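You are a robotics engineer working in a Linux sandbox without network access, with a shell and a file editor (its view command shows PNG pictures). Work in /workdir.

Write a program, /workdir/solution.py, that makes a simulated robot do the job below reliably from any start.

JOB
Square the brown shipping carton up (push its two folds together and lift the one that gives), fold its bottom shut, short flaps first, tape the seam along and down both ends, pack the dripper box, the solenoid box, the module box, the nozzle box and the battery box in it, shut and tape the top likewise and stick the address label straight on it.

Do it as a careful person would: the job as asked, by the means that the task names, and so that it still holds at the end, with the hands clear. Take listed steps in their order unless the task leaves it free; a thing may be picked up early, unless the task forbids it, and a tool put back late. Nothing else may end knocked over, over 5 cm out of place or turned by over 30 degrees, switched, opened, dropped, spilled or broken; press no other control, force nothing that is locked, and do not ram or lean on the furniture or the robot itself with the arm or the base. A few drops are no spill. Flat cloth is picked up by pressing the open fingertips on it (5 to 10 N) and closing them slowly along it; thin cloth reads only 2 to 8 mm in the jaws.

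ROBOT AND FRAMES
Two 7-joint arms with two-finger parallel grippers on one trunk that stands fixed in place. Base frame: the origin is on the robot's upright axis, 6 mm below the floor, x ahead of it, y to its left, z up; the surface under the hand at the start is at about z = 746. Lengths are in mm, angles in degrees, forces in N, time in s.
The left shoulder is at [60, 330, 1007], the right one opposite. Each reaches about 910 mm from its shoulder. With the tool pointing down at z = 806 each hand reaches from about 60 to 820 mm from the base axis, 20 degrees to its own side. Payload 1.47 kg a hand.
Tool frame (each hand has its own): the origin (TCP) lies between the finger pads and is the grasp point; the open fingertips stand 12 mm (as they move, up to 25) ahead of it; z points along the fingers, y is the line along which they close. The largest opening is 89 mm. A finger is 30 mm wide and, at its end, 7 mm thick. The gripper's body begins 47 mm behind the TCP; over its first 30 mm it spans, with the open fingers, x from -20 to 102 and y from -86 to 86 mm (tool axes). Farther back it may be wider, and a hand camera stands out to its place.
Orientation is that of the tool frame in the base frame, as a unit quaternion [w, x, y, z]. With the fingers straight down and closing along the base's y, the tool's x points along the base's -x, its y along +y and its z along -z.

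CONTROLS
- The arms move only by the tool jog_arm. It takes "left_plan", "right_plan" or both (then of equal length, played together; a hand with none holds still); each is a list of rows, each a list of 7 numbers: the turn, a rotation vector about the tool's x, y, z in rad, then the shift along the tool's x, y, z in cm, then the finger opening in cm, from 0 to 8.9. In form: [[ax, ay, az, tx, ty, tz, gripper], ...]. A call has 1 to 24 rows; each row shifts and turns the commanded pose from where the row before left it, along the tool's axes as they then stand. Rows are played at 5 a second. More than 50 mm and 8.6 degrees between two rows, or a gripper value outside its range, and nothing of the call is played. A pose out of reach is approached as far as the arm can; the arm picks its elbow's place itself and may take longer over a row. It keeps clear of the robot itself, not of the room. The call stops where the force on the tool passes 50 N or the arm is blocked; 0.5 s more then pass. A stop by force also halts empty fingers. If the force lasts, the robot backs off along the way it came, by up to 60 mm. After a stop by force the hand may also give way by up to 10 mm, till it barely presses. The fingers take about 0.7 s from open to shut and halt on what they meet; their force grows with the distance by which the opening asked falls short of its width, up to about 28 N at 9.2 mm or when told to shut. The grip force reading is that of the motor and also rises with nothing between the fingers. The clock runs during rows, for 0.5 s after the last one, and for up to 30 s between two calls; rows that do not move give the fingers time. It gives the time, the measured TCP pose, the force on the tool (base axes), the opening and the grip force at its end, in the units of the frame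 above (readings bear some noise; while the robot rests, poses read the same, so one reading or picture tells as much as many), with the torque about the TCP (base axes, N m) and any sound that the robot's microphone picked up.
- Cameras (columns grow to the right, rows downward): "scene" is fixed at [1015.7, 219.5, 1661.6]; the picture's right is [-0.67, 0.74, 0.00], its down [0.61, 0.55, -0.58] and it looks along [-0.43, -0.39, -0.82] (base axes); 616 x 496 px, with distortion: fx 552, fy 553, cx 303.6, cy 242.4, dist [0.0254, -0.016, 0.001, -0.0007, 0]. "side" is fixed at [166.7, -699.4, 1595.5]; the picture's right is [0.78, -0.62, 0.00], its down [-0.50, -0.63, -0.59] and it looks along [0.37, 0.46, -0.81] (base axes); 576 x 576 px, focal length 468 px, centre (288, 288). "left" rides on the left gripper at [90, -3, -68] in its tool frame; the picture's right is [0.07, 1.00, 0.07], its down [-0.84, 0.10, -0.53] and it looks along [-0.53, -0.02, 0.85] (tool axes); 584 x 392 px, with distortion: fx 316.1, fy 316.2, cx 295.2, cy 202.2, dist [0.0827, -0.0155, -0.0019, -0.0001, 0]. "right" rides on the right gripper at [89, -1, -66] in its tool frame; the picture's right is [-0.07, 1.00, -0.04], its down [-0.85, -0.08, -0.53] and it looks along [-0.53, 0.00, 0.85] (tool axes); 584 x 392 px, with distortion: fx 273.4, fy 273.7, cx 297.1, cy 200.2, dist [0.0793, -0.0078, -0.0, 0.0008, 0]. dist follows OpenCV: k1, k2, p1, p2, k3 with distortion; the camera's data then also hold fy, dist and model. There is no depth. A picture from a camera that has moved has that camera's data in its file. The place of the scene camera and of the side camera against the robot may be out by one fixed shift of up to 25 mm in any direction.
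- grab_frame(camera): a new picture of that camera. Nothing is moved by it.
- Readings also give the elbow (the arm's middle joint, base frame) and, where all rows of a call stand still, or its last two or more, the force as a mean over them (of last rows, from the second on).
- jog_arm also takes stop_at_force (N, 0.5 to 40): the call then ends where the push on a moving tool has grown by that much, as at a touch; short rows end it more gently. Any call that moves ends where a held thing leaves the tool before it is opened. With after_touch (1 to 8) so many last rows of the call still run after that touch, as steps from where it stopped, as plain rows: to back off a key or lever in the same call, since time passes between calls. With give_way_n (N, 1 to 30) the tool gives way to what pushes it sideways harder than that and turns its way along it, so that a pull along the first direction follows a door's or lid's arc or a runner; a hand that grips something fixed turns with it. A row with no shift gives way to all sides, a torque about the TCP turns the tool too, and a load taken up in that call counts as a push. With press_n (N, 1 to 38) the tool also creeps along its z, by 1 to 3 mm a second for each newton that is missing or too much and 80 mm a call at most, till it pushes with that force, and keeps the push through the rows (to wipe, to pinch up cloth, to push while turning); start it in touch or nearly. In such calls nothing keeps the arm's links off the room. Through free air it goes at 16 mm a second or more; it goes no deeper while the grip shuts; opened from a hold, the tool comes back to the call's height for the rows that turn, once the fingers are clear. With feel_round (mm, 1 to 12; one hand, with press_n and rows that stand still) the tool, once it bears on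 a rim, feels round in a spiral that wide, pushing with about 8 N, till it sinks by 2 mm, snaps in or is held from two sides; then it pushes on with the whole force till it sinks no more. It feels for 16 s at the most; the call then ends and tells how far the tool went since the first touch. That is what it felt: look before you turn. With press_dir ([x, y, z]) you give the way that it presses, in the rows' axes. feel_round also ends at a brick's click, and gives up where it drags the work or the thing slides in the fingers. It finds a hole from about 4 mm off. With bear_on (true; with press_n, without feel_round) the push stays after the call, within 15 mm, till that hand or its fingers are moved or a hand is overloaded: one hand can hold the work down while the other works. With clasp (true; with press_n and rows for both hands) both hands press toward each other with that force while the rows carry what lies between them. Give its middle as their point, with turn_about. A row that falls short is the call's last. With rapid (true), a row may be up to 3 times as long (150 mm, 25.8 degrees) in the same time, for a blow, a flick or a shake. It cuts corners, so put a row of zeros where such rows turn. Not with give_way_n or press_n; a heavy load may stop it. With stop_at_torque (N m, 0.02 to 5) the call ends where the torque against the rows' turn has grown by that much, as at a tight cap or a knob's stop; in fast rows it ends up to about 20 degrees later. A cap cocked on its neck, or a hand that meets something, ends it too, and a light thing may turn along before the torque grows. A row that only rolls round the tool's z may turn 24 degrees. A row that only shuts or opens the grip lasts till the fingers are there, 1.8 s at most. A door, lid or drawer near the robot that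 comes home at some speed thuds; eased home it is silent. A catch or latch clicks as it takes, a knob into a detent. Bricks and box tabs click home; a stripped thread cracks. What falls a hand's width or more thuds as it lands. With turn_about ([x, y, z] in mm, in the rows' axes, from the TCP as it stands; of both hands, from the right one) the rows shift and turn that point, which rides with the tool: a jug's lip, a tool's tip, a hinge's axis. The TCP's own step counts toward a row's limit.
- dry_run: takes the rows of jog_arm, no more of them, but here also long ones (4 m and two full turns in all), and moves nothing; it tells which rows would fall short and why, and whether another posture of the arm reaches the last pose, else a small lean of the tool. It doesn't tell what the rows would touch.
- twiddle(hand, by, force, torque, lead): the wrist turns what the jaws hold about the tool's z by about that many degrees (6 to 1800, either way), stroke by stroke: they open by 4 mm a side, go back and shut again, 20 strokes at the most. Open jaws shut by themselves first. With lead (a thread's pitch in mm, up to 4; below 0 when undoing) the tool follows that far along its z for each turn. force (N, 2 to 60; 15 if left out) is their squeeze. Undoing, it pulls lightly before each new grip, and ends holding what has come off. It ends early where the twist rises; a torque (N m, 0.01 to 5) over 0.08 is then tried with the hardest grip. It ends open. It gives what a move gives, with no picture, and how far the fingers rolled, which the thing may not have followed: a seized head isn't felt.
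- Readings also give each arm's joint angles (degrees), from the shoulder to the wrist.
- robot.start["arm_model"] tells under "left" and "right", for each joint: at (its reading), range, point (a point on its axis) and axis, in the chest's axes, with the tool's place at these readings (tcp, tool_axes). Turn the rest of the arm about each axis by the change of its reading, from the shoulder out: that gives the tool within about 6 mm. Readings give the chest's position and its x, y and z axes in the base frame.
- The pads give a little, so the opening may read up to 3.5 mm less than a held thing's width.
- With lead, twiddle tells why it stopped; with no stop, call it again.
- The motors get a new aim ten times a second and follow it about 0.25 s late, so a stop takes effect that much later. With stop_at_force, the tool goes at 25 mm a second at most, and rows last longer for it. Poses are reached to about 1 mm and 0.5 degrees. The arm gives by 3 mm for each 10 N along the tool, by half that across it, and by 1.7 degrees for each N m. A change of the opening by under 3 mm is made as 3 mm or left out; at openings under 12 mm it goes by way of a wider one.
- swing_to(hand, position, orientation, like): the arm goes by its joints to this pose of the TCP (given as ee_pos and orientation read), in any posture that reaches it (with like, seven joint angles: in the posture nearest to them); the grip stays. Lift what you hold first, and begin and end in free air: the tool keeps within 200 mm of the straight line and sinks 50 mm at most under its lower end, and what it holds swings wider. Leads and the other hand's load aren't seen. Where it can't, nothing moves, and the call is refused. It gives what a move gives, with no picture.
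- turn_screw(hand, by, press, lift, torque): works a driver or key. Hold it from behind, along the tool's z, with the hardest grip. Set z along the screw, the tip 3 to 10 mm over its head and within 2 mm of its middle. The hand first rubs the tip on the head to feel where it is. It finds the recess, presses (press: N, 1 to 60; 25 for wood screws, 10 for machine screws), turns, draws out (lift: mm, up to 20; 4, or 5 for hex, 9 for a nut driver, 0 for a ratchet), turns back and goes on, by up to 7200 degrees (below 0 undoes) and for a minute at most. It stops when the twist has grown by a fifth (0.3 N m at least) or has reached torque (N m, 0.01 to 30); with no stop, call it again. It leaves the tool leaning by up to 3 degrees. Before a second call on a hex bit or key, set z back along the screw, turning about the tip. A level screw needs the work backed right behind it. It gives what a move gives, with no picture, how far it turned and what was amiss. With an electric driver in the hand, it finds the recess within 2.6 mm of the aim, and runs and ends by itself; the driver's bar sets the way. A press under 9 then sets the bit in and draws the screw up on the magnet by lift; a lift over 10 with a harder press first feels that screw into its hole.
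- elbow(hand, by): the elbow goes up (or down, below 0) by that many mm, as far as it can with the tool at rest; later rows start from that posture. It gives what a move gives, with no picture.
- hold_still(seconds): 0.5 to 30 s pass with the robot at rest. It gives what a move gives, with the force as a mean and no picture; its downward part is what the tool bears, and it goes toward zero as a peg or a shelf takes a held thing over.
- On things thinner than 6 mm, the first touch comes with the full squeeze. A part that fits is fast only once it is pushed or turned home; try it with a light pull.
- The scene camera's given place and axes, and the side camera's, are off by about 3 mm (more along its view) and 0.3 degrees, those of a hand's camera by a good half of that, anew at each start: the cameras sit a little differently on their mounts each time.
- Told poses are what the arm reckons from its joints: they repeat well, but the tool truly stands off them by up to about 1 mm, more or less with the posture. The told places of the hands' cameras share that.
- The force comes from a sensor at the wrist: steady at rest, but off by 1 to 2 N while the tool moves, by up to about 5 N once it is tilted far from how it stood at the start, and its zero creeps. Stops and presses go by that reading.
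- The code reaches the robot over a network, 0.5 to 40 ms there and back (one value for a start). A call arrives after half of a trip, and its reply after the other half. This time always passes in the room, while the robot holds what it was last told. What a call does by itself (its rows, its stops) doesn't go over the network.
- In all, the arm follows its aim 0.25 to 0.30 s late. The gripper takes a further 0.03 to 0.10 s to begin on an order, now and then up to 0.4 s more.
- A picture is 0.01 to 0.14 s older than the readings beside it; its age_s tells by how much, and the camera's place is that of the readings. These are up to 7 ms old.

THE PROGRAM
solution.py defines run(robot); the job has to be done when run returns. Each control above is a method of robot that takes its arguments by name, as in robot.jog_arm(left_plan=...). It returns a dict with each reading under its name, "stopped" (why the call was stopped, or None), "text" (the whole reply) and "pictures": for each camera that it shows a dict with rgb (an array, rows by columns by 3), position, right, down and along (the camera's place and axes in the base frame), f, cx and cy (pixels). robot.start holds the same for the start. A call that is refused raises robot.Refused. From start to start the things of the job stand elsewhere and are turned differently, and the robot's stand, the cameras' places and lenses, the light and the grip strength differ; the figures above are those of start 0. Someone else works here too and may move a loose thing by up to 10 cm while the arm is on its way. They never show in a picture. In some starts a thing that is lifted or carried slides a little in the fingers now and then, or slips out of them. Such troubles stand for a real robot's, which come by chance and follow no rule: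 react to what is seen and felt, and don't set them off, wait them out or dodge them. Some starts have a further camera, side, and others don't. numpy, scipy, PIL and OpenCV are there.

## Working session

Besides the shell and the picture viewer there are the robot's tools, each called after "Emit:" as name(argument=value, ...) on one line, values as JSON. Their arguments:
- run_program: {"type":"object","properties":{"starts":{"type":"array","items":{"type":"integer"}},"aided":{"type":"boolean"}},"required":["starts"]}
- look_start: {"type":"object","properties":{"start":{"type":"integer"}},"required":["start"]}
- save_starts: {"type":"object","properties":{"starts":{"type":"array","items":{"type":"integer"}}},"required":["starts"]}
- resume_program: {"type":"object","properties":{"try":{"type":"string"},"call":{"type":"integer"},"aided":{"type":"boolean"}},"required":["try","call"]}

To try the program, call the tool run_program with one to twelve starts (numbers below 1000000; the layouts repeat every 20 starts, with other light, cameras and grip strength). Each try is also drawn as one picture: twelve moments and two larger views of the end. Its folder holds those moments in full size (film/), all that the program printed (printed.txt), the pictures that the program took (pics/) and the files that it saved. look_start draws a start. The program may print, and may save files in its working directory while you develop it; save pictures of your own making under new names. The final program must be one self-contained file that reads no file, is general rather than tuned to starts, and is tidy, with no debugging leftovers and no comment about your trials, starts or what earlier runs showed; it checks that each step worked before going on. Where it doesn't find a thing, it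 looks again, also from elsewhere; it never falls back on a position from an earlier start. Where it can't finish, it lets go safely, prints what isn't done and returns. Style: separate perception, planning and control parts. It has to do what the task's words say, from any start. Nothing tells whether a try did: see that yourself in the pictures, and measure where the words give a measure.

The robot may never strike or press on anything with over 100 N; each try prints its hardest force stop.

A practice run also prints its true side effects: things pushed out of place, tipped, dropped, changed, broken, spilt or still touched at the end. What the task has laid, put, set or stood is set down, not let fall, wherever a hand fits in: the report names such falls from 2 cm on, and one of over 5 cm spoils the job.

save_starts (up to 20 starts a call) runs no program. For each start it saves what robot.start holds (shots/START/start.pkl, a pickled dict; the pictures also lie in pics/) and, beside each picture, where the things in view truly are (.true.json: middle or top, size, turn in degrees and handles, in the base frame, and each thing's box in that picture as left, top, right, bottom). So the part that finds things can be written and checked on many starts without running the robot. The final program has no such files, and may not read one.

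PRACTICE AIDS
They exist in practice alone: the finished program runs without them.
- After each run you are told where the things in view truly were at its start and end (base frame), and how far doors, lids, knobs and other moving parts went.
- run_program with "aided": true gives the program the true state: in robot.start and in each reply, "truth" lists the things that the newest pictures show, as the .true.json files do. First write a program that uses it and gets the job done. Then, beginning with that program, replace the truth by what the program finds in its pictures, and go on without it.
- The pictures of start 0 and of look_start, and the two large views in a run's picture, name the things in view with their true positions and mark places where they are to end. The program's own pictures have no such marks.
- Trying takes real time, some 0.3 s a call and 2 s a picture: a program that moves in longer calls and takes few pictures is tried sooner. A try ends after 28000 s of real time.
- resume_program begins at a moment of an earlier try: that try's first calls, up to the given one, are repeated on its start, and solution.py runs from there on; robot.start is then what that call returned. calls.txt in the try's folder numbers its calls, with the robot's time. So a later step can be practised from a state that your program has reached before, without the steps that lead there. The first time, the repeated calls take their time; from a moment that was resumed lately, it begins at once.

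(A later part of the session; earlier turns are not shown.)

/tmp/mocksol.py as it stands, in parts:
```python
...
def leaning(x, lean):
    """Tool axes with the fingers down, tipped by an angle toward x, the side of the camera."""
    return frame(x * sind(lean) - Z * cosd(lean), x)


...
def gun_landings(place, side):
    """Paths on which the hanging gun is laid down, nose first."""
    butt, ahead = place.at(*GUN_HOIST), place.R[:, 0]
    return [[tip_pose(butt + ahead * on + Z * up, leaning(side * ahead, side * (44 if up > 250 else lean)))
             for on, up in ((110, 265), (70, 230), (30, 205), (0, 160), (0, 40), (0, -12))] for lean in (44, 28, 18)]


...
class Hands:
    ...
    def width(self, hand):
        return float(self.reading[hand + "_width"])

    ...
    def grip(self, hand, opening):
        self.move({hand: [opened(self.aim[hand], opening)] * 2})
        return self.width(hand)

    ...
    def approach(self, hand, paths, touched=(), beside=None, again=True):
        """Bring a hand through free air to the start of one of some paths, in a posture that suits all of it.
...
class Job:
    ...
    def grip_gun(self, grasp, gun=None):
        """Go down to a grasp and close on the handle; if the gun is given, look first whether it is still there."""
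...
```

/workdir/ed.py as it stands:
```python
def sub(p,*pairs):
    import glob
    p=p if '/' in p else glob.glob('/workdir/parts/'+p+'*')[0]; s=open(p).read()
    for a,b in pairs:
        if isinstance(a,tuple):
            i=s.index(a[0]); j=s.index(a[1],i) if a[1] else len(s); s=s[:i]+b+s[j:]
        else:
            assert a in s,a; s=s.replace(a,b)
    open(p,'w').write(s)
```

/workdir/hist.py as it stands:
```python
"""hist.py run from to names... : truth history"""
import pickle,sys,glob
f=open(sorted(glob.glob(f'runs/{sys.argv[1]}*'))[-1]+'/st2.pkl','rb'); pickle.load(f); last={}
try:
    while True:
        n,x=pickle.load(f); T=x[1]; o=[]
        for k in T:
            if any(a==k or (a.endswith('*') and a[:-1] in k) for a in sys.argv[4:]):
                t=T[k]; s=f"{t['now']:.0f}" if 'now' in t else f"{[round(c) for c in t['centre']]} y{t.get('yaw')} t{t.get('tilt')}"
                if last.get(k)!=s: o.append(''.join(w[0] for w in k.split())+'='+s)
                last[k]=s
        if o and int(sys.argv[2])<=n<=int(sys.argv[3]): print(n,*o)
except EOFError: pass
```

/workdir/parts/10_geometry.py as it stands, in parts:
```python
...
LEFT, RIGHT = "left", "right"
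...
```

Emit:
resume_program(try="069_start75", call=406, aided=true)

```text
start 75: the program ran to its end; ended at 974 s after 195 calls; force stops 0; side effects: none; picture: runs/073_start75/film.png
truly, at the start (base frame, mm): brown shipping carton middle [447.0, -174.0, 738.0], turned 2.0 degrees; dripper box middle [413.0, 84.0, 757.0], turned 156.0 degrees; brown shipping carton inside top [448.0, -214.0, 830.0], turned 2.0 degrees; solenoid box middle [473.0, 228.0, 759.0], turned -168.0 degrees; module box middle [511.0, 67.0, 754.0], turned 76.0 degrees; nozzle box middle [583.0, 127.0, 752.0], turned -28.0 degrees; battery box middle [586.0, 27.0, 748.0], turned -177.0 degrees; address label middle [720.0, 68.0, 812.0], turned -116.0 degrees; brown shipping carton front top flap middle [443.0, -83.0, 738.0], turned to 0.0 degrees (shut 90.0, open 0.0); brown shipping carton left top flap middle [423.0, -88.0, 745.0], turned to 0.0 degrees (shut 90.0, open 0.0); brown shipping carton back top flap middle [623.0, -77.0, 748.0], turned to 0.0 degrees (shut 90.0, open 0.0); label feeder middle [743.0, 57.0, 774.0], turned -116.0 degrees; brown shipping carton right top flap middle [643.0, -80.0, 741.0], turned to -0.0 degrees (shut 90.0, open 0.0); brown shipping carton left wall middle [427.0, -175.0, 745.0], turned to 2.0 degrees (shut 90.0, open 0.0); brown shipping carton left bottom flap middle [430.0, -262.0, 745.0], turned to 0.0 degrees (shut 90.0, open 0.0); brown shipping carton front bottom flap middle [450.0, -266.0, 738.0], turned to 0.0 degrees (shut 90.0, open 0.0)
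truly, at the end (base frame, mm): brown shipping carton middle [573.0, -188.0, 784.0], turned -85.0 degrees; dripper box middle [527.0, -130.0, 764.0], turned -85.0 degrees; brown shipping carton inside top [482.0, -196.0, 744.0], turned -85.0 degrees; solenoid box middle [541.0, -252.0, 766.0], turned -84.0 degrees; module box middle [441.0, -264.0, 761.0], turned 95.0 degrees; nozzle box middle [453.0, -173.0, 759.0], turned 96.0 degrees; battery box middle [456.0, -172.0, 785.0], turned 96.0 degrees; address label middle [720.0, 68.0, 812.0], turned -116.0 degrees; brown shipping carton left top flap middle [475.0, -130.0, 827.0], turned to 88.2 degrees (shut 90.0, open 0.0); brown shipping carton front top flap middle [537.0, -191.0, 857.0], turned to 52.4 degrees (shut 90.0, open 0.0); brown shipping carton back top flap middle [428.0, -200.0, 855.0], turned to 55.9 degrees (shut 90.0, open 0.0); brown shipping carton left wall middle [471.0, -84.0, 784.0], turned to 90.5 degrees (shut 90.0, open 0.0); red tape gun middle [360.0, -418.0, 802.0], turned -121.0 degrees; brown shipping carton right top flap middle [488.0, -261.0, 827.0], turned to 88.0 degrees (shut 90.0, open 0.0); brown shipping carton back wall middle [390.0, -203.0, 784.0], turned to 89.5 degrees (shut 90.0, open 0.0); brown shipping carton left bottom flap middle [475.0, -130.0, 742.0], turned to 89.7 degrees (shut 90.0, open 0.0)
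truly, parts that move: brown shipping carton front top flap turns from 90 (shut) to 0 (open) degrees: 0 at the start, -1 to 90.3 on the way, 52.4 at the end; brown shipping carton left top flap turns from 90 (shut) to 0 (open) degrees: 0 at the start, 0 to 97.3 on the way, 88.2 at the end; brown shipping carton back top flap turns from 90 (shut) to 0 (open) degrees: 0 at the start, 0 to 90.3 on the way, 55.9 at the end; brown shipping carton right top flap turns from 90 (shut) to 0 (open) degrees: -0 at the start, -0 to 99.7 on the way, 88 at the end; brown shipping carton left wall turns from 90 (shut) to 0 (open) degrees: 2 at the start, 2 to 135 on the way, 90.5 at the end; brown shipping carton left bottom flap turns from 90 (shut) to 0 (open) degrees: 0 at the start, 0 to 115.7 on the way, 89.7 at the end; brown shipping carton front bottom flap turns from 90 (shut) to 0 (open) degrees: 0 at the start, 0 to 90.3 on the way, 90 at the end; brown shipping carton back wall turns from 90 (shut) to 0 (open) degrees: 178 at the start, 45 to 178 on the way, 89.5 at the end
ht arm finds no clear way
#540 NOWAY right approach_gun take_gun 3 now [ 19. -80. -32. 162. -36.  72.   9.] 61.0
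#540 NOWAY right lay_gun_anew approach_gun 20 now [ 19. -80. -32. 162. -36.  72.   9.] 61.0
trying again: the right arm finds no clear way
#543 NOWAY right approach_gun take_gun 3 now [ 19. -80. -32. 161. -35.  72.  10.] 62.0
#543 NOWAY right lay_gun_anew approach_gun 20 now [ 19. -80. -32. 161. -35.  72.  10.] 62.0
trying again: the right arm finds no clear way
#549 NOWAY right approach_gun take_gun 3 now [ 19. -80. -32. 161. -36.  72.   9.] 61.0
#549 NOWAY right lay_gun_anew approach_gun 20 now [ 19. -80. -32. 161. -36.  72.   9.] 61.0
trying again: the right arm finds no clear way
#555 NOWAY right approach_gun take_gun 3 now [ 18. -80. -32. 161. -35.  72.   9.] 62.0
#555 NOWAY right lay_gun_anew approach_gun 20 now [ 18. -80. -32. 161. -35.  72.   9.] 62.0
trying again: the right arm finds no clear way
#561 NOWAY right approach_gun take_gun 3 now [ 18. -80. -32. 162. -35.  72.   9.] 60.0
#561 NOWAY right lay_gun_anew approach_gun 20 now [ 18. -80. -32. 162. -35.  72.   9.] 60.0
trying again: the right arm finds no clear way
#567 NOWAY right approach_gun take_gun 3 now [ 18. -80. -32. 161. -35.  72.   9.] 62.0
#567 NOWAY right lay_gun_anew approach_gun 20 now [ 18. -80. -32. 161. -35.  72.   9.] 62.0
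not done: put the tape gun back (the right arm finds no clear way)
#590 NOWAY right approach_gun take_gun 3 now [ 22. -82. -34. 161. -38.  75.  12.] 61.0
#590 NOWAY right lay_gun_anew approach_gun 20 now [ 22. -82. -34. 161. -38.  75.  12.] 61.0
trying again: the right arm finds no clear way
#593 NOWAY right approach_gun take_gun 3 now [ 22. -82. -33. 161. -38.  74.  12.] 59.0
#593 NOWAY right lay_gun_anew approach_gun 20 now [ 22. -82. -33. 161. -38.  74.  12.] 59.0
trying again: the right arm finds no clear way
#596 NOWAY right approach_gun take_gun 3 now [ 22. -82. -34. 161. -38.  75.  12.] 60.0
#596 NOWAY right lay_gun_anew approach_gun 20 now [ 22. -82. -34. 161. -38.  75.  12.] 60.0
trying again: the right arm finds no clear way
#599 NOWAY right approach_gun take_gun 3 now [ 22. -82. -34. 161. -38.  75.  12.] 62.0
#599 NOWAY right lay_gun_anew approach_gun 20 now [ 22. -82. -34. 161. -38.  75.  12.] 62.0
EXC tape:2381 > insist:2063 > lay_tape:2354 > insist:2063 > present_gun:2316 > take_gun:2305 > approach_gun:2290 > lay_gun_anew:2267 > _approach:2608 > approach:1809 NoWay('the right arm finds no clear way') #599
#601 end, real 468s cpu 36s
```

Emit:
resume_program(try="069_start78", call=476, aided=true)

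```text
start 78: the program ran to its end; ended at 1019 s after 96 calls; force stops 0; side effects: none; picture: runs/074_start78/film.png
truly, at the start (base frame, mm): brown shipping carton middle [560.0, -305.0, 734.0], turned -108.0 degrees; dripper box middle [434.0, 7.0, 752.0], turned 85.0 degrees; brown shipping carton inside top [523.0, -293.0, 826.0], turned -108.0 degrees; solenoid box middle [522.0, 0.0, 754.0], turned -86.0 degrees; module box middle [542.0, 174.0, 749.0], turned -106.0 degrees; nozzle box middle [539.0, -108.0, 747.0], turned 141.0 degrees; battery box middle [409.0, -92.0, 743.0], turned -88.0 degrees; address label middle [700.0, -69.0, 808.0], turned -112.0 degrees; brown shipping carton left bottom flap middle [483.0, -259.0, 741.0], turned to 0.0 degrees (shut 90.0, open 0.0); brown shipping carton front bottom flap middle [473.0, -277.0, 734.0], turned to 0.0 degrees (shut 90.0, open 0.0); brown shipping carton left wall middle [566.0, -285.0, 741.0], turned to 2.0 degrees (shut 90.0, open 0.0); brown shipping carton back bottom flap middle [419.0, -449.0, 744.0], turned to 0.0 degrees (shut 90.0, open 0.0); brown shipping carton right bottom flap middle [417.0, -469.0, 737.0], turned to -0.0 degrees (shut 90.0, open 0.0); brown shipping carton back wall middle [506.0, -476.0, 744.0], turned to 178.0 degrees (shut 90.0, open 0.0); brown shipping carton right wall middle [500.0, -496.0, 737.0], turned to 2.0 degrees (shut 90.0, open 0.0); brown shipping carton left top flap middle [650.0, -312.0, 741.0], turned to 0.0 degrees (shut 90.0, open 0.0)
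truly, at the end (base frame, mm): brown shipping carton middle [527.0, -279.0, 780.0], turned -85.0 degrees; dripper box middle [481.0, -220.0, 759.0], turned -85.0 degrees; brown shipping carton inside top [436.0, -287.0, 740.0], turned -85.0 degrees; solenoid box middle [409.0, -227.0, 761.0], turned 95.0 degrees; module box middle [489.0, -342.0, 756.0], turned -83.0 degrees; nozzle box middle [433.0, -297.0, 753.0], turned 96.0 degrees; battery box middle [433.0, -291.0, 778.0], turned 95.0 degrees; address label middle [700.0, -69.0, 808.0], turned -112.0 degrees; brown shipping carton left wall middle [426.0, -175.0, 780.0], turned to 90.1 degrees (shut 90.0, open 0.0); brown shipping carton right wall middle [445.0, -398.0, 780.0], turned to 90.1 degrees (shut 90.0, open 0.0); brown shipping carton left top flap middle [430.0, -221.0, 822.0], turned to 90.0 degrees (shut 90.0, open 0.0); brown shipping carton right top flap middle [442.0, -352.0, 822.0], turned to 90.0 degrees (shut 90.0, open 0.0); brown shipping carton front top flap middle [482.0, -283.0, 825.0], turned to 90.2 degrees (shut 90.0, open 0.0); brown shipping carton back top flap middle [390.0, -290.0, 825.0], turned to 90.2 degrees (shut 90.0, open 0.0); brown shipping carton left bottom flap middle [430.0, -221.0, 738.0], turned to 89.7 degrees (shut 90.0, open 0.0); red tape gun middle [386.0, -750.0, 761.0], turned 48.0 degrees
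truly, parts that move: brown shipping carton left bottom flap turns from 90 (shut) to 0 (open) degrees: 0 at the start, 0 to 114.6 on the way, 89.7 at the end; brown shipping carton front bottom flap turns from 90 (shut) to 0 (open) degrees: 0 at the start, 0 to 90.3 on the way, 90 at the end; brown shipping carton left wall turns from 90 (shut) to 0 (open) degrees: 2 at the start, 2 to 135 on the way, 90.1 at the end; brown shipping carton back bottom flap turns from 90 (shut) to 0 (open) degrees: 0 at the start, -0.7 to 90.3 on the way, 90 at the end; brown shipping carton right bottom flap turns from 90 (shut) to 0 (open) degrees: -0 at the start, -0.3 to 115.9 on the way, 89.7 at the end; brown shipping carton back wall turns from 90 (shut) to 0 (open) degrees: 178 at the start, 45 to 178 on the way, 89.9 at the end; brown shipping carton right wall turns from 90 (shut) to 0 (open) degrees: 2 at the start, 2 to 135 on the way, 90.1 at the end; brown shipping carton left top flap turns from 90 (shut) to 0 (open) degrees: 0 at the start, 0 to 97.4 on the way, 90 at the end
#483 NOWAY right approach_gun take_gun 3 now [108. -63. -92.  65. -40. 101. -91.] 166.0
#555 {'heard': 'snap'}
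#572 tape; #572 end, real 309s cpu 4s
```

```bash
cd /workdir; head -8 runs/073_start75/printed.txt | cut -c1-160; W=110 ./tr 073_75 409 440 | grep -v pic; python3 hist.py 073_start75 409 450 'red*'
```

```text
#417 REFUSED swing_to it found no way there; nothing moved
#421 {'stopped': 'stopped in row 10 (right hand): the held thing left the tool; the commanded pose is now the measured one'}
trying again: the gun has slipped out of the fingers
trying again: the right hand finds nothing firm to press on
#479 NOWAY right approach_gun take_gun 3 now [  49.  -48.  -39.  136.  141.  -63. -154.] 18.0
#479 NOWAY right lay_gun_anew approach_gun 20 now [  49.  -48.  -39.  136.  141.  -63. -154.] 18.0
trying again: the right arm finds no clear way
#482 NOWAY right approach_gun take_gun 3 now [  45.  -52.  -35.  142.  142.  -64. -152.] 17.0
#409 t711 lay_gun_anew._approach | r [ 281.7 -489.2 889.1] F[ 0. -0.3 0.1] w49.9 
#410 t716 grip_gun.move | r [ 281.5 -488.2 778.3] F[-0.2 0.2 0.3] w49.9 
#411 t717 grip_gun.grip | r [ 281.8 -488.4 778.8] F[-0.3 1.6 0.9] w22.1 
#412 t722 lay_gun_anew.move | r [ 345. -538.6 1063.5] F[-0.3 -0.3 -3.9] w22.1 
#413 t724 swing lay_gun_anew._approach | r [ 413.8 -347.5 1231.5] F[ 0.6 -0.1 -3.8] w22.1 
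#414 t727 swing lay_gun_anew._approach | r [ 509.3 -309. 1360.4] F[ 0. 0.2 -3.8] w22.1 
#415 t728 swing lay_gun_anew._approach | r [ 552.5 -367.8 1353.1] F[ 0.1 0. -3.6] w22.1 
#416 t730 swing lay_gun_anew._approach | r [ 560.3 -452.5 1280.6] F[ 0.4 -0.2 -3.4] w22.1 
#418 t731 swing lay_gun_anew._approach | r [ 507.9 -516. 1158.1] F[ 0.5 0.5 -3.8] w22.1 
#419 t733 swing lay_gun_anew._approach | r [ 402.1 -525.4 1047.7] F[-0.3 0.1 -3.6] w22.1 
#420 t738 lay_gun_anew.move | r [ 361.4 -426.5 970.5] F[ 1.5 5.1 28. ] w28.3 
#421 t741 lay_gun_anew.move | r [ 355.1 -425. 895.9] F[0.1 0.2 0.3] w0.0 {'stopped': 'stopped in row 10 (right
#422 t742 clear_hands.withdraw | r [ 355.1 -424.6 1006.1] F[-0.2 0.2 0.2] w0.0 
#429 t752 ease_gun_over._approach | r [ 389.9 -465.1 937.8] F[0.1 0.2 0.7] w0.0 
#430 t754 ease_gun_over.move | r [ 389.8 -465.3 883.3] F[-0.4 -0.2 0.3] w0.0 
#431 t755 press_along.bear | r [ 390.4 -466.2 880.4] F[ 0.2 -0.1 0.4] w0.0 
#432 t756 press_along.bear | r [ 390.2 -465.9 877.1] F[-0.1 0. 0.2] w0.0 
#433 t757 press_along.bear | r [ 390.2 -466. 874. ] F[-0.4 -0.1 0.3] w0.0 
#434 t757 press_along.bear | r [ 389.9 -466.2 871. ] F[-0.1 0. 0.3] w0.0 
#435 t758 press_along.bear | r [ 390.7 -466.3 870.7] F[-2.4 1.1 7.2] w0.0 
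#436 t761 press_along.move | r [ 333.3 -442.2 857.2] F[0. 0.1 0. ] w0.0 
#437 t764 press_along.move | r [ 320.2 -436. 912.1] F[-0.5 0.1 0.3] w0.0 
411 rtg=[355, -566, 764] y-38.0 t176
412 rtg=[402, -605, 981] y-38.0 t145
413 rtg=[497, -368, 1144] y-16.0 t119
414 rtg=[603, -312, 1281] y-15.0 t77
415 rtg=[644, -374, 1271] y-19.0 t60
416 rtg=[639, -465, 1188] y-25.0 t58
418 rtg=[561, -527, 1048] y-29.0 t74
419 rtg=[423, -525, 927] y110.0 t94
420 rtg=[384, -465, 881] y-93.0 t74
421 rtg=[424, -435, 805] y-114.0 t90
436 rtg=[403, -428, 810] y-115.0 t70
442 rtg=[421, -430, 806] y-106.0 t90
```

```bash
cd /workdir && python3 - <<'E'
from ed import sub
sub('40',("[Z, -side * Y, side * X]","[Z, side * Y, -side * X]"),
("""leaning(side * ahead, side * (44 if up > 250 else lean)))
             for on, up in ((110, 265), (70, 230), (30, 205), (0, 160), (0, 40), (0, -12))] for lean in (44, 28, 18)]""",
"""leaning(side * ahead, side * (44 if up > 225 else lean)))
             for on, up in ((140, 262), (130, 232), (70, 218), (20, 190), (0, 150), (0, 40), (0, -12))] for lean in (44, 28, 18)]"""))
sub('60',("""        side, (_, grasp, *lift) = hoists[hands.approach(RIGHT, [path for _, path in hoists], ("gun", "bench"))]
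        self.grip_gun(grasp)
""","""        paths = [path + gun_landings(self.gun_home, side)[-1] for side, path in hoists] + [path for _, path in hoists]
        side, (_, grasp, *lift) = hoists[hands.approach(RIGHT, paths, ("gun", "bench")) % len(hoists)]
        self.grip_gun(grasp)
        hands.grip(RIGHT, hands.width(RIGHT) - 4.5)
"""))
E
grep -n "def densify" -A16 parts/10_geometry.py | cut -d- -f2-; UNTIL=tape ./b "" 069_start75 406
```

```text
121:def densify(starts, paths, step, turn):
    """Cut the paths of one or two hands into equally many rows that are short enough."""
    rows = {hand: [] for hand in paths}
    last = dict(starts)
    for i in range(max(map(len, paths.values()))):
        goal = {hand: path[min(i, len(path) - 1)] for hand, path in paths.items()}
        count = max(1, *(math.ceil(max(norm(goal[h].p - last[h].p) / step,
                                       angle_between(last[h].R, goal[h].R) / turn) - 1e-6) for h in paths))
        for hand in paths:
            a, b = last[hand], goal[hand]
            twist = Rotation.from_matrix(a.R.T @ b.R).as_rotvec()
            for t in np.arange(1, count + 1) / count:
                rows[hand].append(Pose(a.p + (b.p - a.p) * t, a.R @ Rotation.from_rotvec(twist * t).as_matrix(), b.g))
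        last = goal
    return rows
```

Emit:
resume_program(try="069_start75", call=406, aided=true)

```text
start 75: the program ran to its end; ended at 853 s after 93 calls; force stops 0; side effects: none; picture: runs/075_start75/film.png
truly, at the start (base frame, mm): brown shipping carton middle [447.0, -174.0, 738.0], turned 2.0 degrees; dripper box middle [413.0, 84.0, 757.0], turned 156.0 degrees; brown shipping carton inside top [448.0, -214.0, 830.0], turned 2.0 degrees; solenoid box middle [473.0, 228.0, 759.0], turned -168.0 degrees; module box middle [511.0, 67.0, 754.0], turned 76.0 degrees; nozzle box middle [583.0, 127.0, 752.0], turned -28.0 degrees; battery box middle [586.0, 27.0, 748.0], turned -177.0 degrees; address label middle [720.0, 68.0, 812.0], turned -116.0 degrees; brown shipping carton front top flap middle [443.0, -83.0, 738.0], turned to 0.0 degrees (shut 90.0, open 0.0); brown shipping carton left top flap middle [423.0, -88.0, 745.0], turned to 0.0 degrees (shut 90.0, open 0.0); brown shipping carton back top flap middle [623.0, -77.0, 748.0], turned to 0.0 degrees (shut 90.0, open 0.0); label feeder middle [743.0, 57.0, 774.0], turned -116.0 degrees; brown shipping carton right top flap middle [643.0, -80.0, 741.0], turned to -0.0 degrees (shut 90.0, open 0.0); brown shipping carton left wall middle [427.0, -175.0, 745.0], turned to 2.0 degrees (shut 90.0, open 0.0); brown shipping carton left bottom flap middle [430.0, -262.0, 745.0], turned to 0.0 degrees (shut 90.0, open 0.0); brown shipping carton front bottom flap middle [450.0, -266.0, 738.0], turned to 0.0 degrees (shut 90.0, open 0.0)
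truly, at the end (base frame, mm): brown shipping carton middle [573.0, -189.0, 784.0], turned -85.0 degrees; address label middle [720.0, 68.0, 812.0], turned -116.0 degrees; brown shipping carton right top flap middle [488.0, -263.0, 826.0], turned to 90.0 degrees (shut 90.0, open 0.0); brown shipping carton left top flap middle [475.0, -131.0, 826.0], turned to 90.0 degrees (shut 90.0, open 0.0); brown shipping carton left wall middle [472.0, -86.0, 784.0], turned to 90.4 degrees (shut 90.0, open 0.0); brown shipping carton right wall middle [492.0, -309.0, 784.0], turned to 90.4 degrees (shut 90.0, open 0.0); brown shipping carton back top flap middle [436.0, -201.0, 829.0], turned to 90.2 degrees (shut 90.0, open 0.0); brown shipping carton front top flap middle [528.0, -194.0, 829.0], turned to 90.3 degrees (shut 90.0, open 0.0); brown shipping carton back wall middle [390.0, -205.0, 784.0], turned to 89.6 degrees (shut 90.0, open 0.0); red tape gun middle [425.0, -532.0, 765.0], turned -65.0 degrees; label feeder middle [743.0, 57.0, 774.0], turned -116.0 degrees; leaflet middle [860.0, -292.0, 869.0], turned -106.0 degrees
truly, parts that move: brown shipping carton front top flap turns from 90 (shut) to 0 (open) degrees: 0 at the start, 0 to 90.3 on the way, 90.3 at the end; brown shipping carton left top flap turns from 90 (shut) to 0 (open) degrees: 0 at the start, 0 to 90 on the way, 90 at the end; brown shipping carton back top flap turns from 90 (shut) to 0 (open) degrees: 0 at the start, 0 to 90.3 on the way, 90.2 at the end; brown shipping carton right top flap turns from 90 (shut) to 0 (open) degrees: -0 at the start, -0 to 90 on the way, 90 at the end; brown shipping carton left wall turns from 90 (shut) to 0 (open) degrees: 2 at the start, 2 to 90.5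 on the way, 90.4 at the end; brown shipping carton left bottom flap turns from 90 (shut) to 0 (open) degrees: 0 at the start, 0 to 0 on the way, 0 at the end; brown shipping carton front bottom flap turns from 90 (shut) to 0 (open) degrees: 0 at the start, 0 to 90 on the way, 90 at the end; brown shipping carton back wall turns from 90 (shut) to 0 (open) degrees: 89.5 at the start, 89.5 to 89.6 on the way, 89.6 at the end
#478 {'heard': 'snap'}
#499 tape; #499 end, real 292s cpu 3s
```

```bash
cd /workdir && r=$(ls runs | tail -1); W=100 ./tr ${r:0:3}_75 409 432 | grep -v pic | grep "lay_gun\|grip_gun"; python3 hist.py $r 409 432 'red*'
```

```text
#409 t709 lay_gun_anew._approach | r [ 281. -488. 888.8] F[-0.2 -0.2 0.3] w49.9 
#410 t714 grip_gun.move | r [ 281.1 -487.3 779.1] F[-0.1 0.1 0.2] w49.9 
#411 t715 grip_gun.grip | r [ 281.4 -487.7 779.2] F[0. 0.9 2.8] w22.1 
#412 t716 lay_gun_anew.grip | r [ 281.5 -487.8 779.6] F[-0.1 0.2 1.5] w22.1 
#413 t721 lay_gun_anew.move | r [ 344.2 -537.9 1063.1] F[-0.2 -0.1 -4.2] w22.1 
#414 t726 lay_gun_anew._approach | r [ 414.9 -552.2 1043.6] F[ 0.1 0.2 -4.1] w22.1 
#415 t727 lay_gun_anew._approach | r [ 415.5 -552. 1044.6] F[ 0. -0.3 -3.8] w22.1 
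#416 t732 lay_gun_anew.move | r [ 363.6 -445.1 974.8] F[-0.6 1.8 4. ] w22.1 
#417 t737 lay_gun_anew.move | r [ 356.3 -431.9 827.5] F[-0.1 0.6 -0.2] w22.1 
#418 t739 lay_gun_anew.move | r [ 356.7 -431.7 775.4] F[-0.2 0.6 -0.3] w22.1 
#419 t741 lay_gun_anew.grip | r [ 356.9 -431.8 774.4] F[-0.1 0. 0.3] w49.9 
#420 t742 lay_gun_anew.shift | r [ 356.2 -431.5 874.6] F[0. 0.2 0.4] w49.9 
#428 t760 grip_gun.move | r [ 385.3 -487.5 765.6] F[-0.4 0.1 0.3] w55.9 
#430 t761 grip_gun.grip | r [ 384.8 -487.6 766. ] F[-0.8 -0.4 0.1] w22.1 
411 rtg=[355, -566, 764] y-38.0 t176
412 rtg=[355, -567, 764] y-38.0 t176
413 rtg=[367, -576, 942] y-36.0 t114
414 rtg=[453, -593, 927] y-66.0 t71
415 rtg=[454, -593, 928] y-66.0 t71
416 rtg=[412, -509, 874] y-66.0 t56
417 rtg=[424, -533, 796] y-65.0 t13
418 rtg=[424, -533, 766] y-65.0 t1
419 rtg=[424, -533, 765] y-65.0 t0
430 rtg=[425, -532, 765] y-65.0 t0
431 rtg=[426, -532, 777] y-65.0 t1
432 rtg=[426, -532, 874] y-65.0 t3
```

```bash
cd /workdir; cat >> parts_dev/main.py <<'E'
import builtins
_said = {}
def print(*a, **k):
    key = re.sub(r'[^a-zA-Z]', '', ' '.join(map(str, a))); _said[key] = _said.get(key, 0) + 1
    if MOCK or _said[key] <= 2 or k: builtins.print(*a, **k)
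E
./b ""
```

```text
(no output)
```

Emit:
run_program(starts=[111,96,61,65], aided=true)

```text
start 111: the program ran to its end; ended at 900 s after 536 calls; force stops 0; side effects: none; picture: runs/076_start111/film.png
truly, at the start (base frame, mm): brown shipping carton middle [616.0, -211.0, 750.0], turned -126.0 degrees; dripper box middle [599.0, 125.0, 768.0], turned 163.0 degrees; brown shipping carton inside top [584.0, -187.0, 842.0], turned -126.0 degrees; solenoid box middle [686.0, 226.0, 770.0], turned -174.0 degrees; module box middle [575.0, 250.0, 765.0], turned -90.0 degrees; nozzle box middle [717.0, -44.0, 763.0], turned 113.0 degrees; battery box middle [548.0, 26.0, 759.0], turned -83.0 degrees; address label middle [762.0, 97.0, 824.0], turned -110.0 degrees; brown shipping carton back bottom flap middle [437.0, -303.0, 761.0], turned to 0.0 degrees (shut 90.0, open 0.0); brown shipping carton right bottom flap middle [428.0, -321.0, 753.0], turned to -0.0 degrees (shut 90.0, open 0.0); brown shipping carton back wall middle [511.0, -356.0, 761.0], turned to 178.0 degrees (shut 90.0, open 0.0); brown shipping carton right wall middle [499.0, -373.0, 753.0], turned to 2.0 degrees (shut 90.0, open 0.0); brown shipping carton front bottom flap middle [542.0, -157.0, 750.0], turned to 0.0 degrees (shut 90.0, open 0.0); brown shipping carton left bottom flap middle [557.0, -143.0, 757.0], turned to 0.0 degrees (shut 90.0, open 0.0); label feeder middle [787.0, 88.0, 786.0], turned -110.0 degrees; brown shipping carton left wall middle [628.0, -194.0, 757.0], turned to 2.0 degrees (shut 90.0, open 0.0)
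truly, at the end (base frame, mm): brown shipping carton middle [619.0, -144.0, 796.0], turned -85.0 degrees; dripper box middle [578.0, -82.0, 775.0], turned -85.0 degrees; brown shipping carton inside top [528.0, -151.0, 756.0], turned -85.0 degrees; solenoid box middle [589.0, -211.0, 777.0], turned -85.0 degrees; module box middle [509.0, -178.0, 772.0], turned 94.0 degrees; nozzle box middle [505.0, -97.0, 770.0], turned -85.0 degrees; battery box middle [506.0, -101.0, 796.0], turned 95.0 degrees; address label middle [484.0, -156.0, 844.0], turned -176.0 degrees; brown shipping carton back top flap middle [482.0, -155.0, 842.0], turned to 90.2 degrees (shut 90.0, open 0.0); brown shipping carton left top flap middle [522.0, -85.0, 838.0], turned to 89.9 degrees (shut 90.0, open 0.0); brown shipping carton front top flap middle [574.0, -148.0, 842.0], turned to 90.2 degrees (shut 90.0, open 0.0); brown shipping carton right top flap middle [533.0, -217.0, 838.0], turned to 89.9 degrees (shut 90.0, open 0.0); brown shipping carton left wall middle [518.0, -40.0, 796.0], turned to 90.0 degrees (shut 90.0, open 0.0); brown shipping carton back wall middle [436.0, -159.0, 796.0], turned to 90.0 degrees (shut 90.0, open 0.0); brown shipping carton left bottom flap middle [522.0, -85.0, 754.0], turned to 89.7 degrees (shut 90.0, open 0.0); brown shipping carton back bottom flap middle [482.0, -155.0, 750.0], turned to 90.0 degrees (shut 90.0, open 0.0)
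truly, parts that move: brown shipping carton back bottom flap turns from 90 (shut) to 0 (open) degrees: 0 at the start, -0.8 to 90.3 on the way, 90 at the end; brown shipping carton right bottom flap turns from 90 (shut) to 0 (open) degrees: -0 at the start, -0.2 to 116.1 on the way, 89.7 at the end; brown shipping carton back wall turns from 90 (shut) to 0 (open) degrees: 178 at the start, 45 to 178 on the way, 90 at the end; brown shipping carton right wall turns from 90 (shut) to 0 (open) degrees: 2 at the start, 2 to 135 on the way, 90 at the end; brown shipping carton front bottom flap turns from 90 (shut) to 0 (open) degrees: 0 at the start, 0 to 90.3 on the way, 90 at the end; brown shipping carton left bottom flap turns from 90 (shut) to 0 (open) degrees: 0 at the start, 0 to 113.9 on the way, 89.7 at the end; brown shipping carton left wall turns from 90 (shut) to 0 (open) degrees: 2 at the start, 2 to 135 on the way, 90 at the end; brown shipping carton right top flap turns from 90 (shut) to 0 (open) degrees: -0 at the start, -0.6 to 97.9 on the way, 89.9 at the end
#12 surv; #54 squa; #66 stan; #111 fold; #167 {'heard': 'snap'}
#188 tape; #214 turn; #241 drip; #264 sole; trying again: the fingers have come down on something at the module box
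#295 modu;   chose way to get hol 11 
#341 nozz; #366 batt; #414 fold; #470 {'heard': 'snap'}
#489 tape; #534 stic; #536 end, real 1126s cpu 48s

start 96: the program ran to its end; ended at 955 s after 546 calls; force stops 0; side effects: none; picture: runs/076_start96/film.png
truly, at the start (base frame, mm): brown shipping carton middle [498.0, 73.0, 738.0], turned -96.0 degrees; dripper box middle [722.0, 221.0, 756.0], turned -41.0 degrees; brown shipping carton inside top [459.0, 77.0, 830.0], turned -96.0 degrees; solenoid box middle [326.0, 317.0, 758.0], turned -10.0 degrees; module box middle [300.0, 423.0, 753.0], turned 23.0 degrees; nozzle box middle [335.0, 224.0, 751.0], turned 76.0 degrees; battery box middle [548.0, 241.0, 747.0], turned 17.0 degrees; address label middle [627.0, 381.0, 811.0], turned -47.0 degrees; brown shipping carton back wall middle [480.0, -106.0, 748.0], turned to 178.0 degrees (shut 90.0, open 0.0); brown shipping carton back bottom flap middle [389.0, -96.0, 748.0], turned to 0.0 degrees (shut 90.0, open 0.0); brown shipping carton right wall middle [478.0, -126.0, 741.0], turned to 2.0 degrees (shut 90.0, open 0.0); brown shipping carton right bottom flap middle [391.0, -117.0, 741.0], turned to -0.0 degrees (shut 90.0, open 0.0); brown shipping carton back top flap middle [571.0, -115.0, 748.0], turned to 0.0 degrees (shut 90.0, open 0.0); brown shipping carton left wall middle [500.0, 93.0, 745.0], turned to 2.0 degrees (shut 90.0, open 0.0); brown shipping carton front bottom flap middle [408.0, 83.0, 738.0], turned to 0.0 degrees (shut 90.0, open 0.0); brown shipping carton right top flap middle [565.0, -134.0, 741.0], turned to -0.0 degrees (shut 90.0, open 0.0)
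truly, at the end (base frame, mm): brown shipping carton middle [556.0, -81.0, 784.0], turned -86.0 degrees; dripper box middle [515.0, -18.0, 763.0], turned 95.0 degrees; brown shipping carton inside top [465.0, -88.0, 744.0], turned -86.0 degrees; solenoid box middle [439.0, -26.0, 765.0], turned -80.0 degrees; module box middle [522.0, -148.0, 760.0], turned 96.0 degrees; nozzle box middle [461.0, -114.0, 758.0], turned 95.0 degrees; battery box middle [463.0, -115.0, 784.0], turned 96.0 degrees; address label middle [627.0, 381.0, 811.0], turned -47.0 degrees; brown shipping carton front top flap middle [520.0, -84.0, 857.0], turned to 53.0 degrees (shut 90.0, open 0.0); brown shipping carton left top flap middle [461.0, -24.0, 826.0], turned to 88.8 degrees (shut 90.0, open 0.0); brown shipping carton back top flap middle [410.0, -97.0, 857.0], turned to 53.0 degrees (shut 90.0, open 0.0); brown shipping carton left wall middle [456.0, 21.0, 784.0], turned to 88.3 degrees (shut 90.0, open 0.0); brown shipping carton right top flap middle [469.0, -156.0, 826.0], turned to 88.8 degrees (shut 90.0, open 0.0); red tape gun middle [732.0, -513.0, 765.0], turned 120.0 degrees; brown shipping carton back wall middle [373.0, -100.0, 784.0], turned to 91.7 degrees (shut 90.0, open 0.0); brown shipping carton left bottom flap middle [461.0, -24.0, 742.0], turned to 89.7 degrees (shut 90.0, open 0.0)
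truly, parts that move: brown shipping carton back wall turns from 90 (shut) to 0 (open) degrees: 178 at the start, 45 to 178 on the way, 91.7 at the end; brown shipping carton back bottom flap turns from 90 (shut) to 0 (open) degrees: 0 at the start, -0.8 to 90.3 on the way, 90 at the end; brown shipping carton right wall turns from 90 (shut) to 0 (open) degrees: 2 at the start, 2 to 135 on the way, 88.3 at the end; brown shipping carton right bottom flap turns from 90 (shut) to 0 (open) degrees: -0 at the start, -0 to 117.9 on the way, 89.7 at the end; brown shipping carton back top flap turns from 90 (shut) to 0 (open) degrees: 0 at the start, 0 to 90.3 on the way, 53 at the end; brown shipping carton left wall turns from 90 (shut) to 0 (open) degrees: 2 at the start, 2 to 135 on the way, 88.3 at the end; brown shipping carton front bottom flap turns from 90 (shut) to 0 (open) degrees: 0 at the start, 0 to 90.3 on the way, 90 at the end; brown shipping carton right top flap turns from 90 (shut) to 0 (open) degrees: -0 at the start, -0 to 100.3 on the way, 88.8 at the end
#25 surv;   fit tube [0.75] [ -8.9 -28.9] [-10.9  -2.3]
#43 squa;   chose place to work  9 ([480.0, -105.0], -75)
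  chose room to clasp  9 
  fit open [0.76] [5.9 9.6] [0.9 2.7]
#59 stan; #100 fold; #157 {'heard': 'snap'}
  fit taped [0.71, 0.71] [ 1.6 -4.4] [1.3 3.1]
#177 tape; #209 turn; #225 {'stopped': 'stopped (left hand): the held thing left the tool; the commanded pose is now the measured one', 'stopped (left hand)': 'the held thing left the tool; the commanded pose is now the measured one'}
#225 swing posture off by 19
  #225 slid [-30.1  -0.9 181. ]
trying again: the dripper has slipped out of the fingers
#242 {'stopped': 'stopped in row 4 (left hand): the held thing left the tool; the commanded pose is now the measured one'}
  #242 slid [ 35.1 -20.7 111. ]
trying again: the dripper has slipped out of the fingers
#266 drip; #289 sole; #317 modu; #339 nozz; #360 batt;   fit shut [0.67, 0.67] [-1.3  0.8] [-1.3 -2.1]
#399 fold; #410 {'stopped': 'stopped (right hand): the held thing left the tool; the commanded pose is now the measured one', 'heard': 'thud', 'stopped (right hand)': 'the held thing left the tool; the commanded pose is now the measured one'}
trying again: the gun has slipped out of the fingers
#419 NOWAY right approach_gun take_gun 3 now [-43.  36.  26.  69.   8.  69. -69.] 158.0
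#419 NOWAY right lay_gun_anew approach_gun 40 now [-43.  36.  26.  69.   8.  69. -69.] 158.0
trying again: the right arm finds no clear way
#422 NOWAY right approach_gun take_gun 3 now [-43.  36.  26.  69.   8.  69. -70.] 158.0
#422 NOWAY right lay_gun_anew approach_gun 40 now [-43.  36.  26.  69.   8.  69. -70.] 158.0
trying again: the right arm finds no clear way
not done: put the tape gun back (the right arm finds no clear way)
  fit shut [0.69, 0.66] [0.2 0.2] [ 0.1 -1.5]
not done: put the tape gun back (the right arm finds no clear way)
EXC tape:2383 > insist:2063 > lay_tape:2356 > insist:2063 > present_gun:2318 > take_gun:2307 > approach_gun:2292 > lay_gun_anew:2268 > _approach:2610 > approach:1809 NoWay('the right arm finds no clear way') #544
#546 end, real 1222s cpu 159s

start 61: the program ran to its end; ended at 984 s after 571 calls; force stops 0; side effects: none; picture: runs/076_start61/film.png
truly, at the start (base frame, mm): brown shipping carton middle [401.0, -197.0, 737.0], turned -103.0 degrees; dripper box middle [300.0, -6.0, 754.0], turned 99.0 degrees; brown shipping carton inside top [363.0, -188.0, 829.0], turned -103.0 degrees; solenoid box middle [373.0, -3.0, 756.0], turned 80.0 degrees; module box middle [399.0, 205.0, 751.0], turned 153.0 degrees; nozzle box middle [310.0, 227.0, 749.0], turned -1.0 degrees; battery box middle [580.0, -64.0, 746.0], turned 138.0 degrees; address label middle [575.0, 93.0, 810.0], turned -90.0 degrees; brown shipping carton left top flap middle [491.0, -197.0, 744.0], turned to 0.0 degrees (shut 90.0, open 0.0); brown shipping carton back top flap middle [450.0, -392.0, 747.0], turned to 0.0 degrees (shut 90.0, open 0.0); brown shipping carton front top flap middle [490.0, -217.0, 737.0], turned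 to 0.0 degrees (shut 90.0, open 0.0); brown shipping carton right top flap middle [442.0, -411.0, 740.0], turned to -0.0 degrees (shut 90.0, open 0.0); brown shipping carton left wall middle [406.0, -177.0, 744.0], turned to 2.0 degrees (shut 90.0, open 0.0); brown shipping carton back wall middle [361.0, -372.0, 747.0], turned to 178.0 degrees (shut 90.0, open 0.0); brown shipping carton right wall middle [356.0, -392.0, 740.0], turned to 2.0 degrees (shut 90.0, open 0.0); leaflet middle [797.0, -275.0, 868.0], turned -90.0 degrees
truly, at the end (base frame, mm): brown shipping carton middle [541.0, -245.0, 782.0], turned -79.0 degrees; dripper box middle [488.0, -192.0, 761.0], turned -84.0 degrees; brown shipping carton inside top [450.0, -262.0, 743.0], turned -79.0 degrees; solenoid box middle [403.0, -209.0, 763.0], turned -78.0 degrees; module box middle [421.0, -325.0, 759.0], turned 101.0 degrees; nozzle box middle [489.0, -315.0, 757.0], turned 102.0 degrees; battery box middle [488.0, -308.0, 781.0], turned 102.0 degrees; address label middle [408.0, -270.0, 830.0], turned -170.0 degrees; brown shipping carton left top flap middle [437.0, -195.0, 824.0], turned to 89.9 degrees (shut 90.0, open 0.0); brown shipping carton back top flap middle [404.0, -267.0, 828.0], turned to 90.2 degrees (shut 90.0, open 0.0); brown shipping carton front top flap middle [496.0, -253.0, 828.0], turned to 90.2 degrees (shut 90.0, open 0.0); brown shipping carton right top flap middle [463.0, -325.0, 824.0], turned to 89.9 degrees (shut 90.0, open 0.0); brown shipping carton left wall middle [429.0, -150.0, 782.0], turned to 91.1 degrees (shut 90.0, open 0.0); brown shipping carton back wall middle [360.0, -276.0, 782.0], turned to 88.9 degrees (shut 90.0, open 0.0); brown shipping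 carton left bottom flap middle [437.0, -195.0, 741.0], turned to 89.7 degrees (shut 90.0, open 0.0); brown shipping carton back bottom flap middle [404.0, -267.0, 737.0], turned to 90.0 degrees (shut 90.0, open 0.0)
truly, parts that move: brown shipping carton left top flap turns from 90 (shut) to 0 (open) degrees: 0 at the start, 0 to 98.6 on the way, 89.9 at the end; brown shipping carton back top flap turns from 90 (shut) to 0 (open) degrees: 0 at the start, 0 to 90.3 on the way, 90.2 at the end; brown shipping carton front top flap turns from 90 (shut) to 0 (open) degrees: 0 at the start, -1.6 to 90.3 on the way, 90.2 at the end; brown shipping carton right top flap turns from 90 (shut) to 0 (open) degrees: -0 at the start, -0.3 to 99.1 on the way, 89.9 at the end; brown shipping carton left wall turns from 90 (shut) to 0 (open) degrees: 2 at the start, 2 to 135 on the way, 91.1 at the end; brown shipping carton back wall turns from 90 (shut) to 0 (open) degrees: 178 at the start, 45 to 178 on the way, 88.9 at the end; brown shipping carton right wall turns from 90 (shut) to 0 (open) degrees: 2 at the start, 2 to 135 on the way, 91.1 at the end; brown shipping carton left bottom flap turns from 90 (shut) to 0 (open) degrees: 0 at the start, 0 to 116.3 on the way, 89.7 at the end
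#13 surv; #40 swing posture off by 16
  fit tube [0.86] [-10.9 -26.3] [-9.4 -4.1]
#58 squa;   chose place to work  13 ([420.0, -225.0], -80)
#60 swing posture off by 18
#73 stan; #114 fold; #129 {'stopped': 'stopped (right hand): the held thing left the tool; the commanded pose is now the measured one', 'heard': 'thud', 'stopped (right hand)': 'the held thing left the tool; the commanded pose is now the measured one'}
trying again: the gun has slipped out of the fingers
#193 {'heard': 'snap'}
#211 tape; #244 turn; #270 drip; #299 sole; #317 {'stopped': 'stopped in row 2 (right hand): the held thing left the tool; the commanded pose is now the measured one'}
#330 modu; #359 nozz; #383 batt; #426 fold;   gun [-1.3 -0.4  9.5]
#483 {'heard': 'snap'}
#502 tape; #569 stic; #571 end, real 1256s cpu 80s

start 65: the program ran to its end; ended at 862 s after 526 calls; force stops 0; side effects: none; picture: runs/076_start65/film.png
truly, at the start (base frame, mm): brown shipping carton middle [517.0, -98.0, 732.0], turned -99.0 degrees; dripper box middle [347.0, 263.0, 750.0], turned 35.0 degrees; brown shipping carton inside top [478.0, -92.0, 824.0], turned -99.0 degrees; solenoid box middle [455.0, 97.0, 752.0], turned -31.0 degrees; module box middle [568.0, 205.0, 747.0], turned 33.0 degrees; nozzle box middle [322.0, 78.0, 745.0], turned -41.0 degrees; battery box middle [331.0, -18.0, 741.0], turned -171.0 degrees; address label middle [648.0, 109.0, 806.0], turned -90.0 degrees; brown shipping carton left bottom flap middle [433.0, -65.0, 739.0], turned to 0.0 degrees (shut 90.0, open 0.0); brown shipping carton front bottom flap middle [427.0, -84.0, 732.0], turned to 0.0 degrees (shut 90.0, open 0.0); brown shipping carton left wall middle [520.0, -78.0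, 739.0], turned to 2.0 degrees (shut 90.0, open 0.0); brown shipping carton back bottom flap middle [399.0, -262.0, 742.0], turned to 0.0 degrees (shut 90.0, open 0.0); brown shipping carton back wall middle [489.0, -276.0, 742.0], turned to 178.0 degrees (shut 90.0, open 0.0); brown shipping carton right bottom flap middle [400.0, -283.0, 735.0], turned to -0.0 degrees (shut 90.0, open 0.0); brown shipping carton right wall middle [486.0, -296.0, 735.0], turned to 2.0 degrees (shut 90.0, open 0.0); brown shipping carton left top flap middle [606.0, -92.0, 739.0], turned to 0.0 degrees (shut 90.0, open 0.0)
truly, at the end (base frame, mm): brown shipping carton middle [607.0, -181.0, 778.0], turned -91.0 degrees; dripper box middle [566.0, -123.0, 757.0], turned -95.0 degrees; brown shipping carton inside top [515.0, -180.0, 738.0], turned -91.0 degrees; solenoid box middle [570.0, -248.0, 759.0], turned -89.0 degrees; module box middle [477.0, -247.0, 755.0], turned 92.0 degrees; nozzle box middle [498.0, -168.0, 752.0], turned -90.0 degrees; battery box middle [498.0, -169.0, 778.0], turned 89.0 degrees; address label middle [471.0, -182.0, 825.0], turned 179.0 degrees; brown shipping carton back top flap middle [469.0, -181.0, 823.0], turned to 90.2 degrees (shut 90.0, open 0.0); brown shipping carton left top flap middle [516.0, -114.0, 820.0], turned to 89.9 degrees (shut 90.0, open 0.0); brown shipping carton front top flap middle [562.0, -180.0, 823.0], turned to 90.2 degrees (shut 90.0, open 0.0); brown shipping carton right top flap middle [514.0, -247.0, 820.0], turned to 89.9 degrees (shut 90.0, open 0.0); brown shipping carton left wall middle [516.0, -69.0, 778.0], turned to 89.6 degrees (shut 90.0, open 0.0); brown shipping carton back wall middle [424.0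, -180.0, 778.0], turned to 90.4 degrees (shut 90.0, open 0.0); brown shipping carton left bottom flap middle [516.0, -114.0, 736.0], turned to 89.7 degrees (shut 90.0, open 0.0); brown shipping carton back bottom flap middle [469.0, -181.0, 732.0], turned to 90.0 degrees (shut 90.0, open 0.0)
truly, parts that move: brown shipping carton left bottom flap turns from 90 (shut) to 0 (open) degrees: 0 at the start, -0.1 to 115.3 on the way, 89.7 at the end; brown shipping carton front bottom flap turns from 90 (shut) to 0 (open) degrees: 0 at the start, 0 to 90.3 on the way, 90 at the end; brown shipping carton left wall turns from 90 (shut) to 0 (open) degrees: 2 at the start, 2 to 135 on the way, 89.6 at the end; brown shipping carton back bottom flap turns from 90 (shut) to 0 (open) degrees: 0 at the start, -0.5 to 90.3 on the way, 90 at the end; brown shipping carton back wall turns from 90 (shut) to 0 (open) degrees: 178 at the start, 45 to 178 on the way, 90.4 at the end; brown shipping carton right bottom flap turns from 90 (shut) to 0 (open) degrees: -0 at the start, -0.1 to 117.6 on the way, 89.7 at the end; brown shipping carton right wall turns from 90 (shut) to 0 (open) degrees: 2 at the start, 2 to 135 on the way, 89.6 at the end; brown shipping carton left top flap turns from 90 (shut) to 0 (open) degrees: 0 at the start, 0 to 96.1 on the way, 89.9 at the end
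#13 surv; #31 squa; #43 stan; #84 fold; #142 {'heard': 'snap'}
#163 tape; #202 turn;   #223 slid [2.6 0.1 9.5]
#228 drip; #252 sole;   chose way to get hol 10 
#291 modu; #320 nozz; #343 batt; #386 fold;   gun [-1.1 -1.   9.5]
#446 {'heard': 'snap'}
#465 tape; #524 stic; #526 end, real 1103s cpu 52s
```

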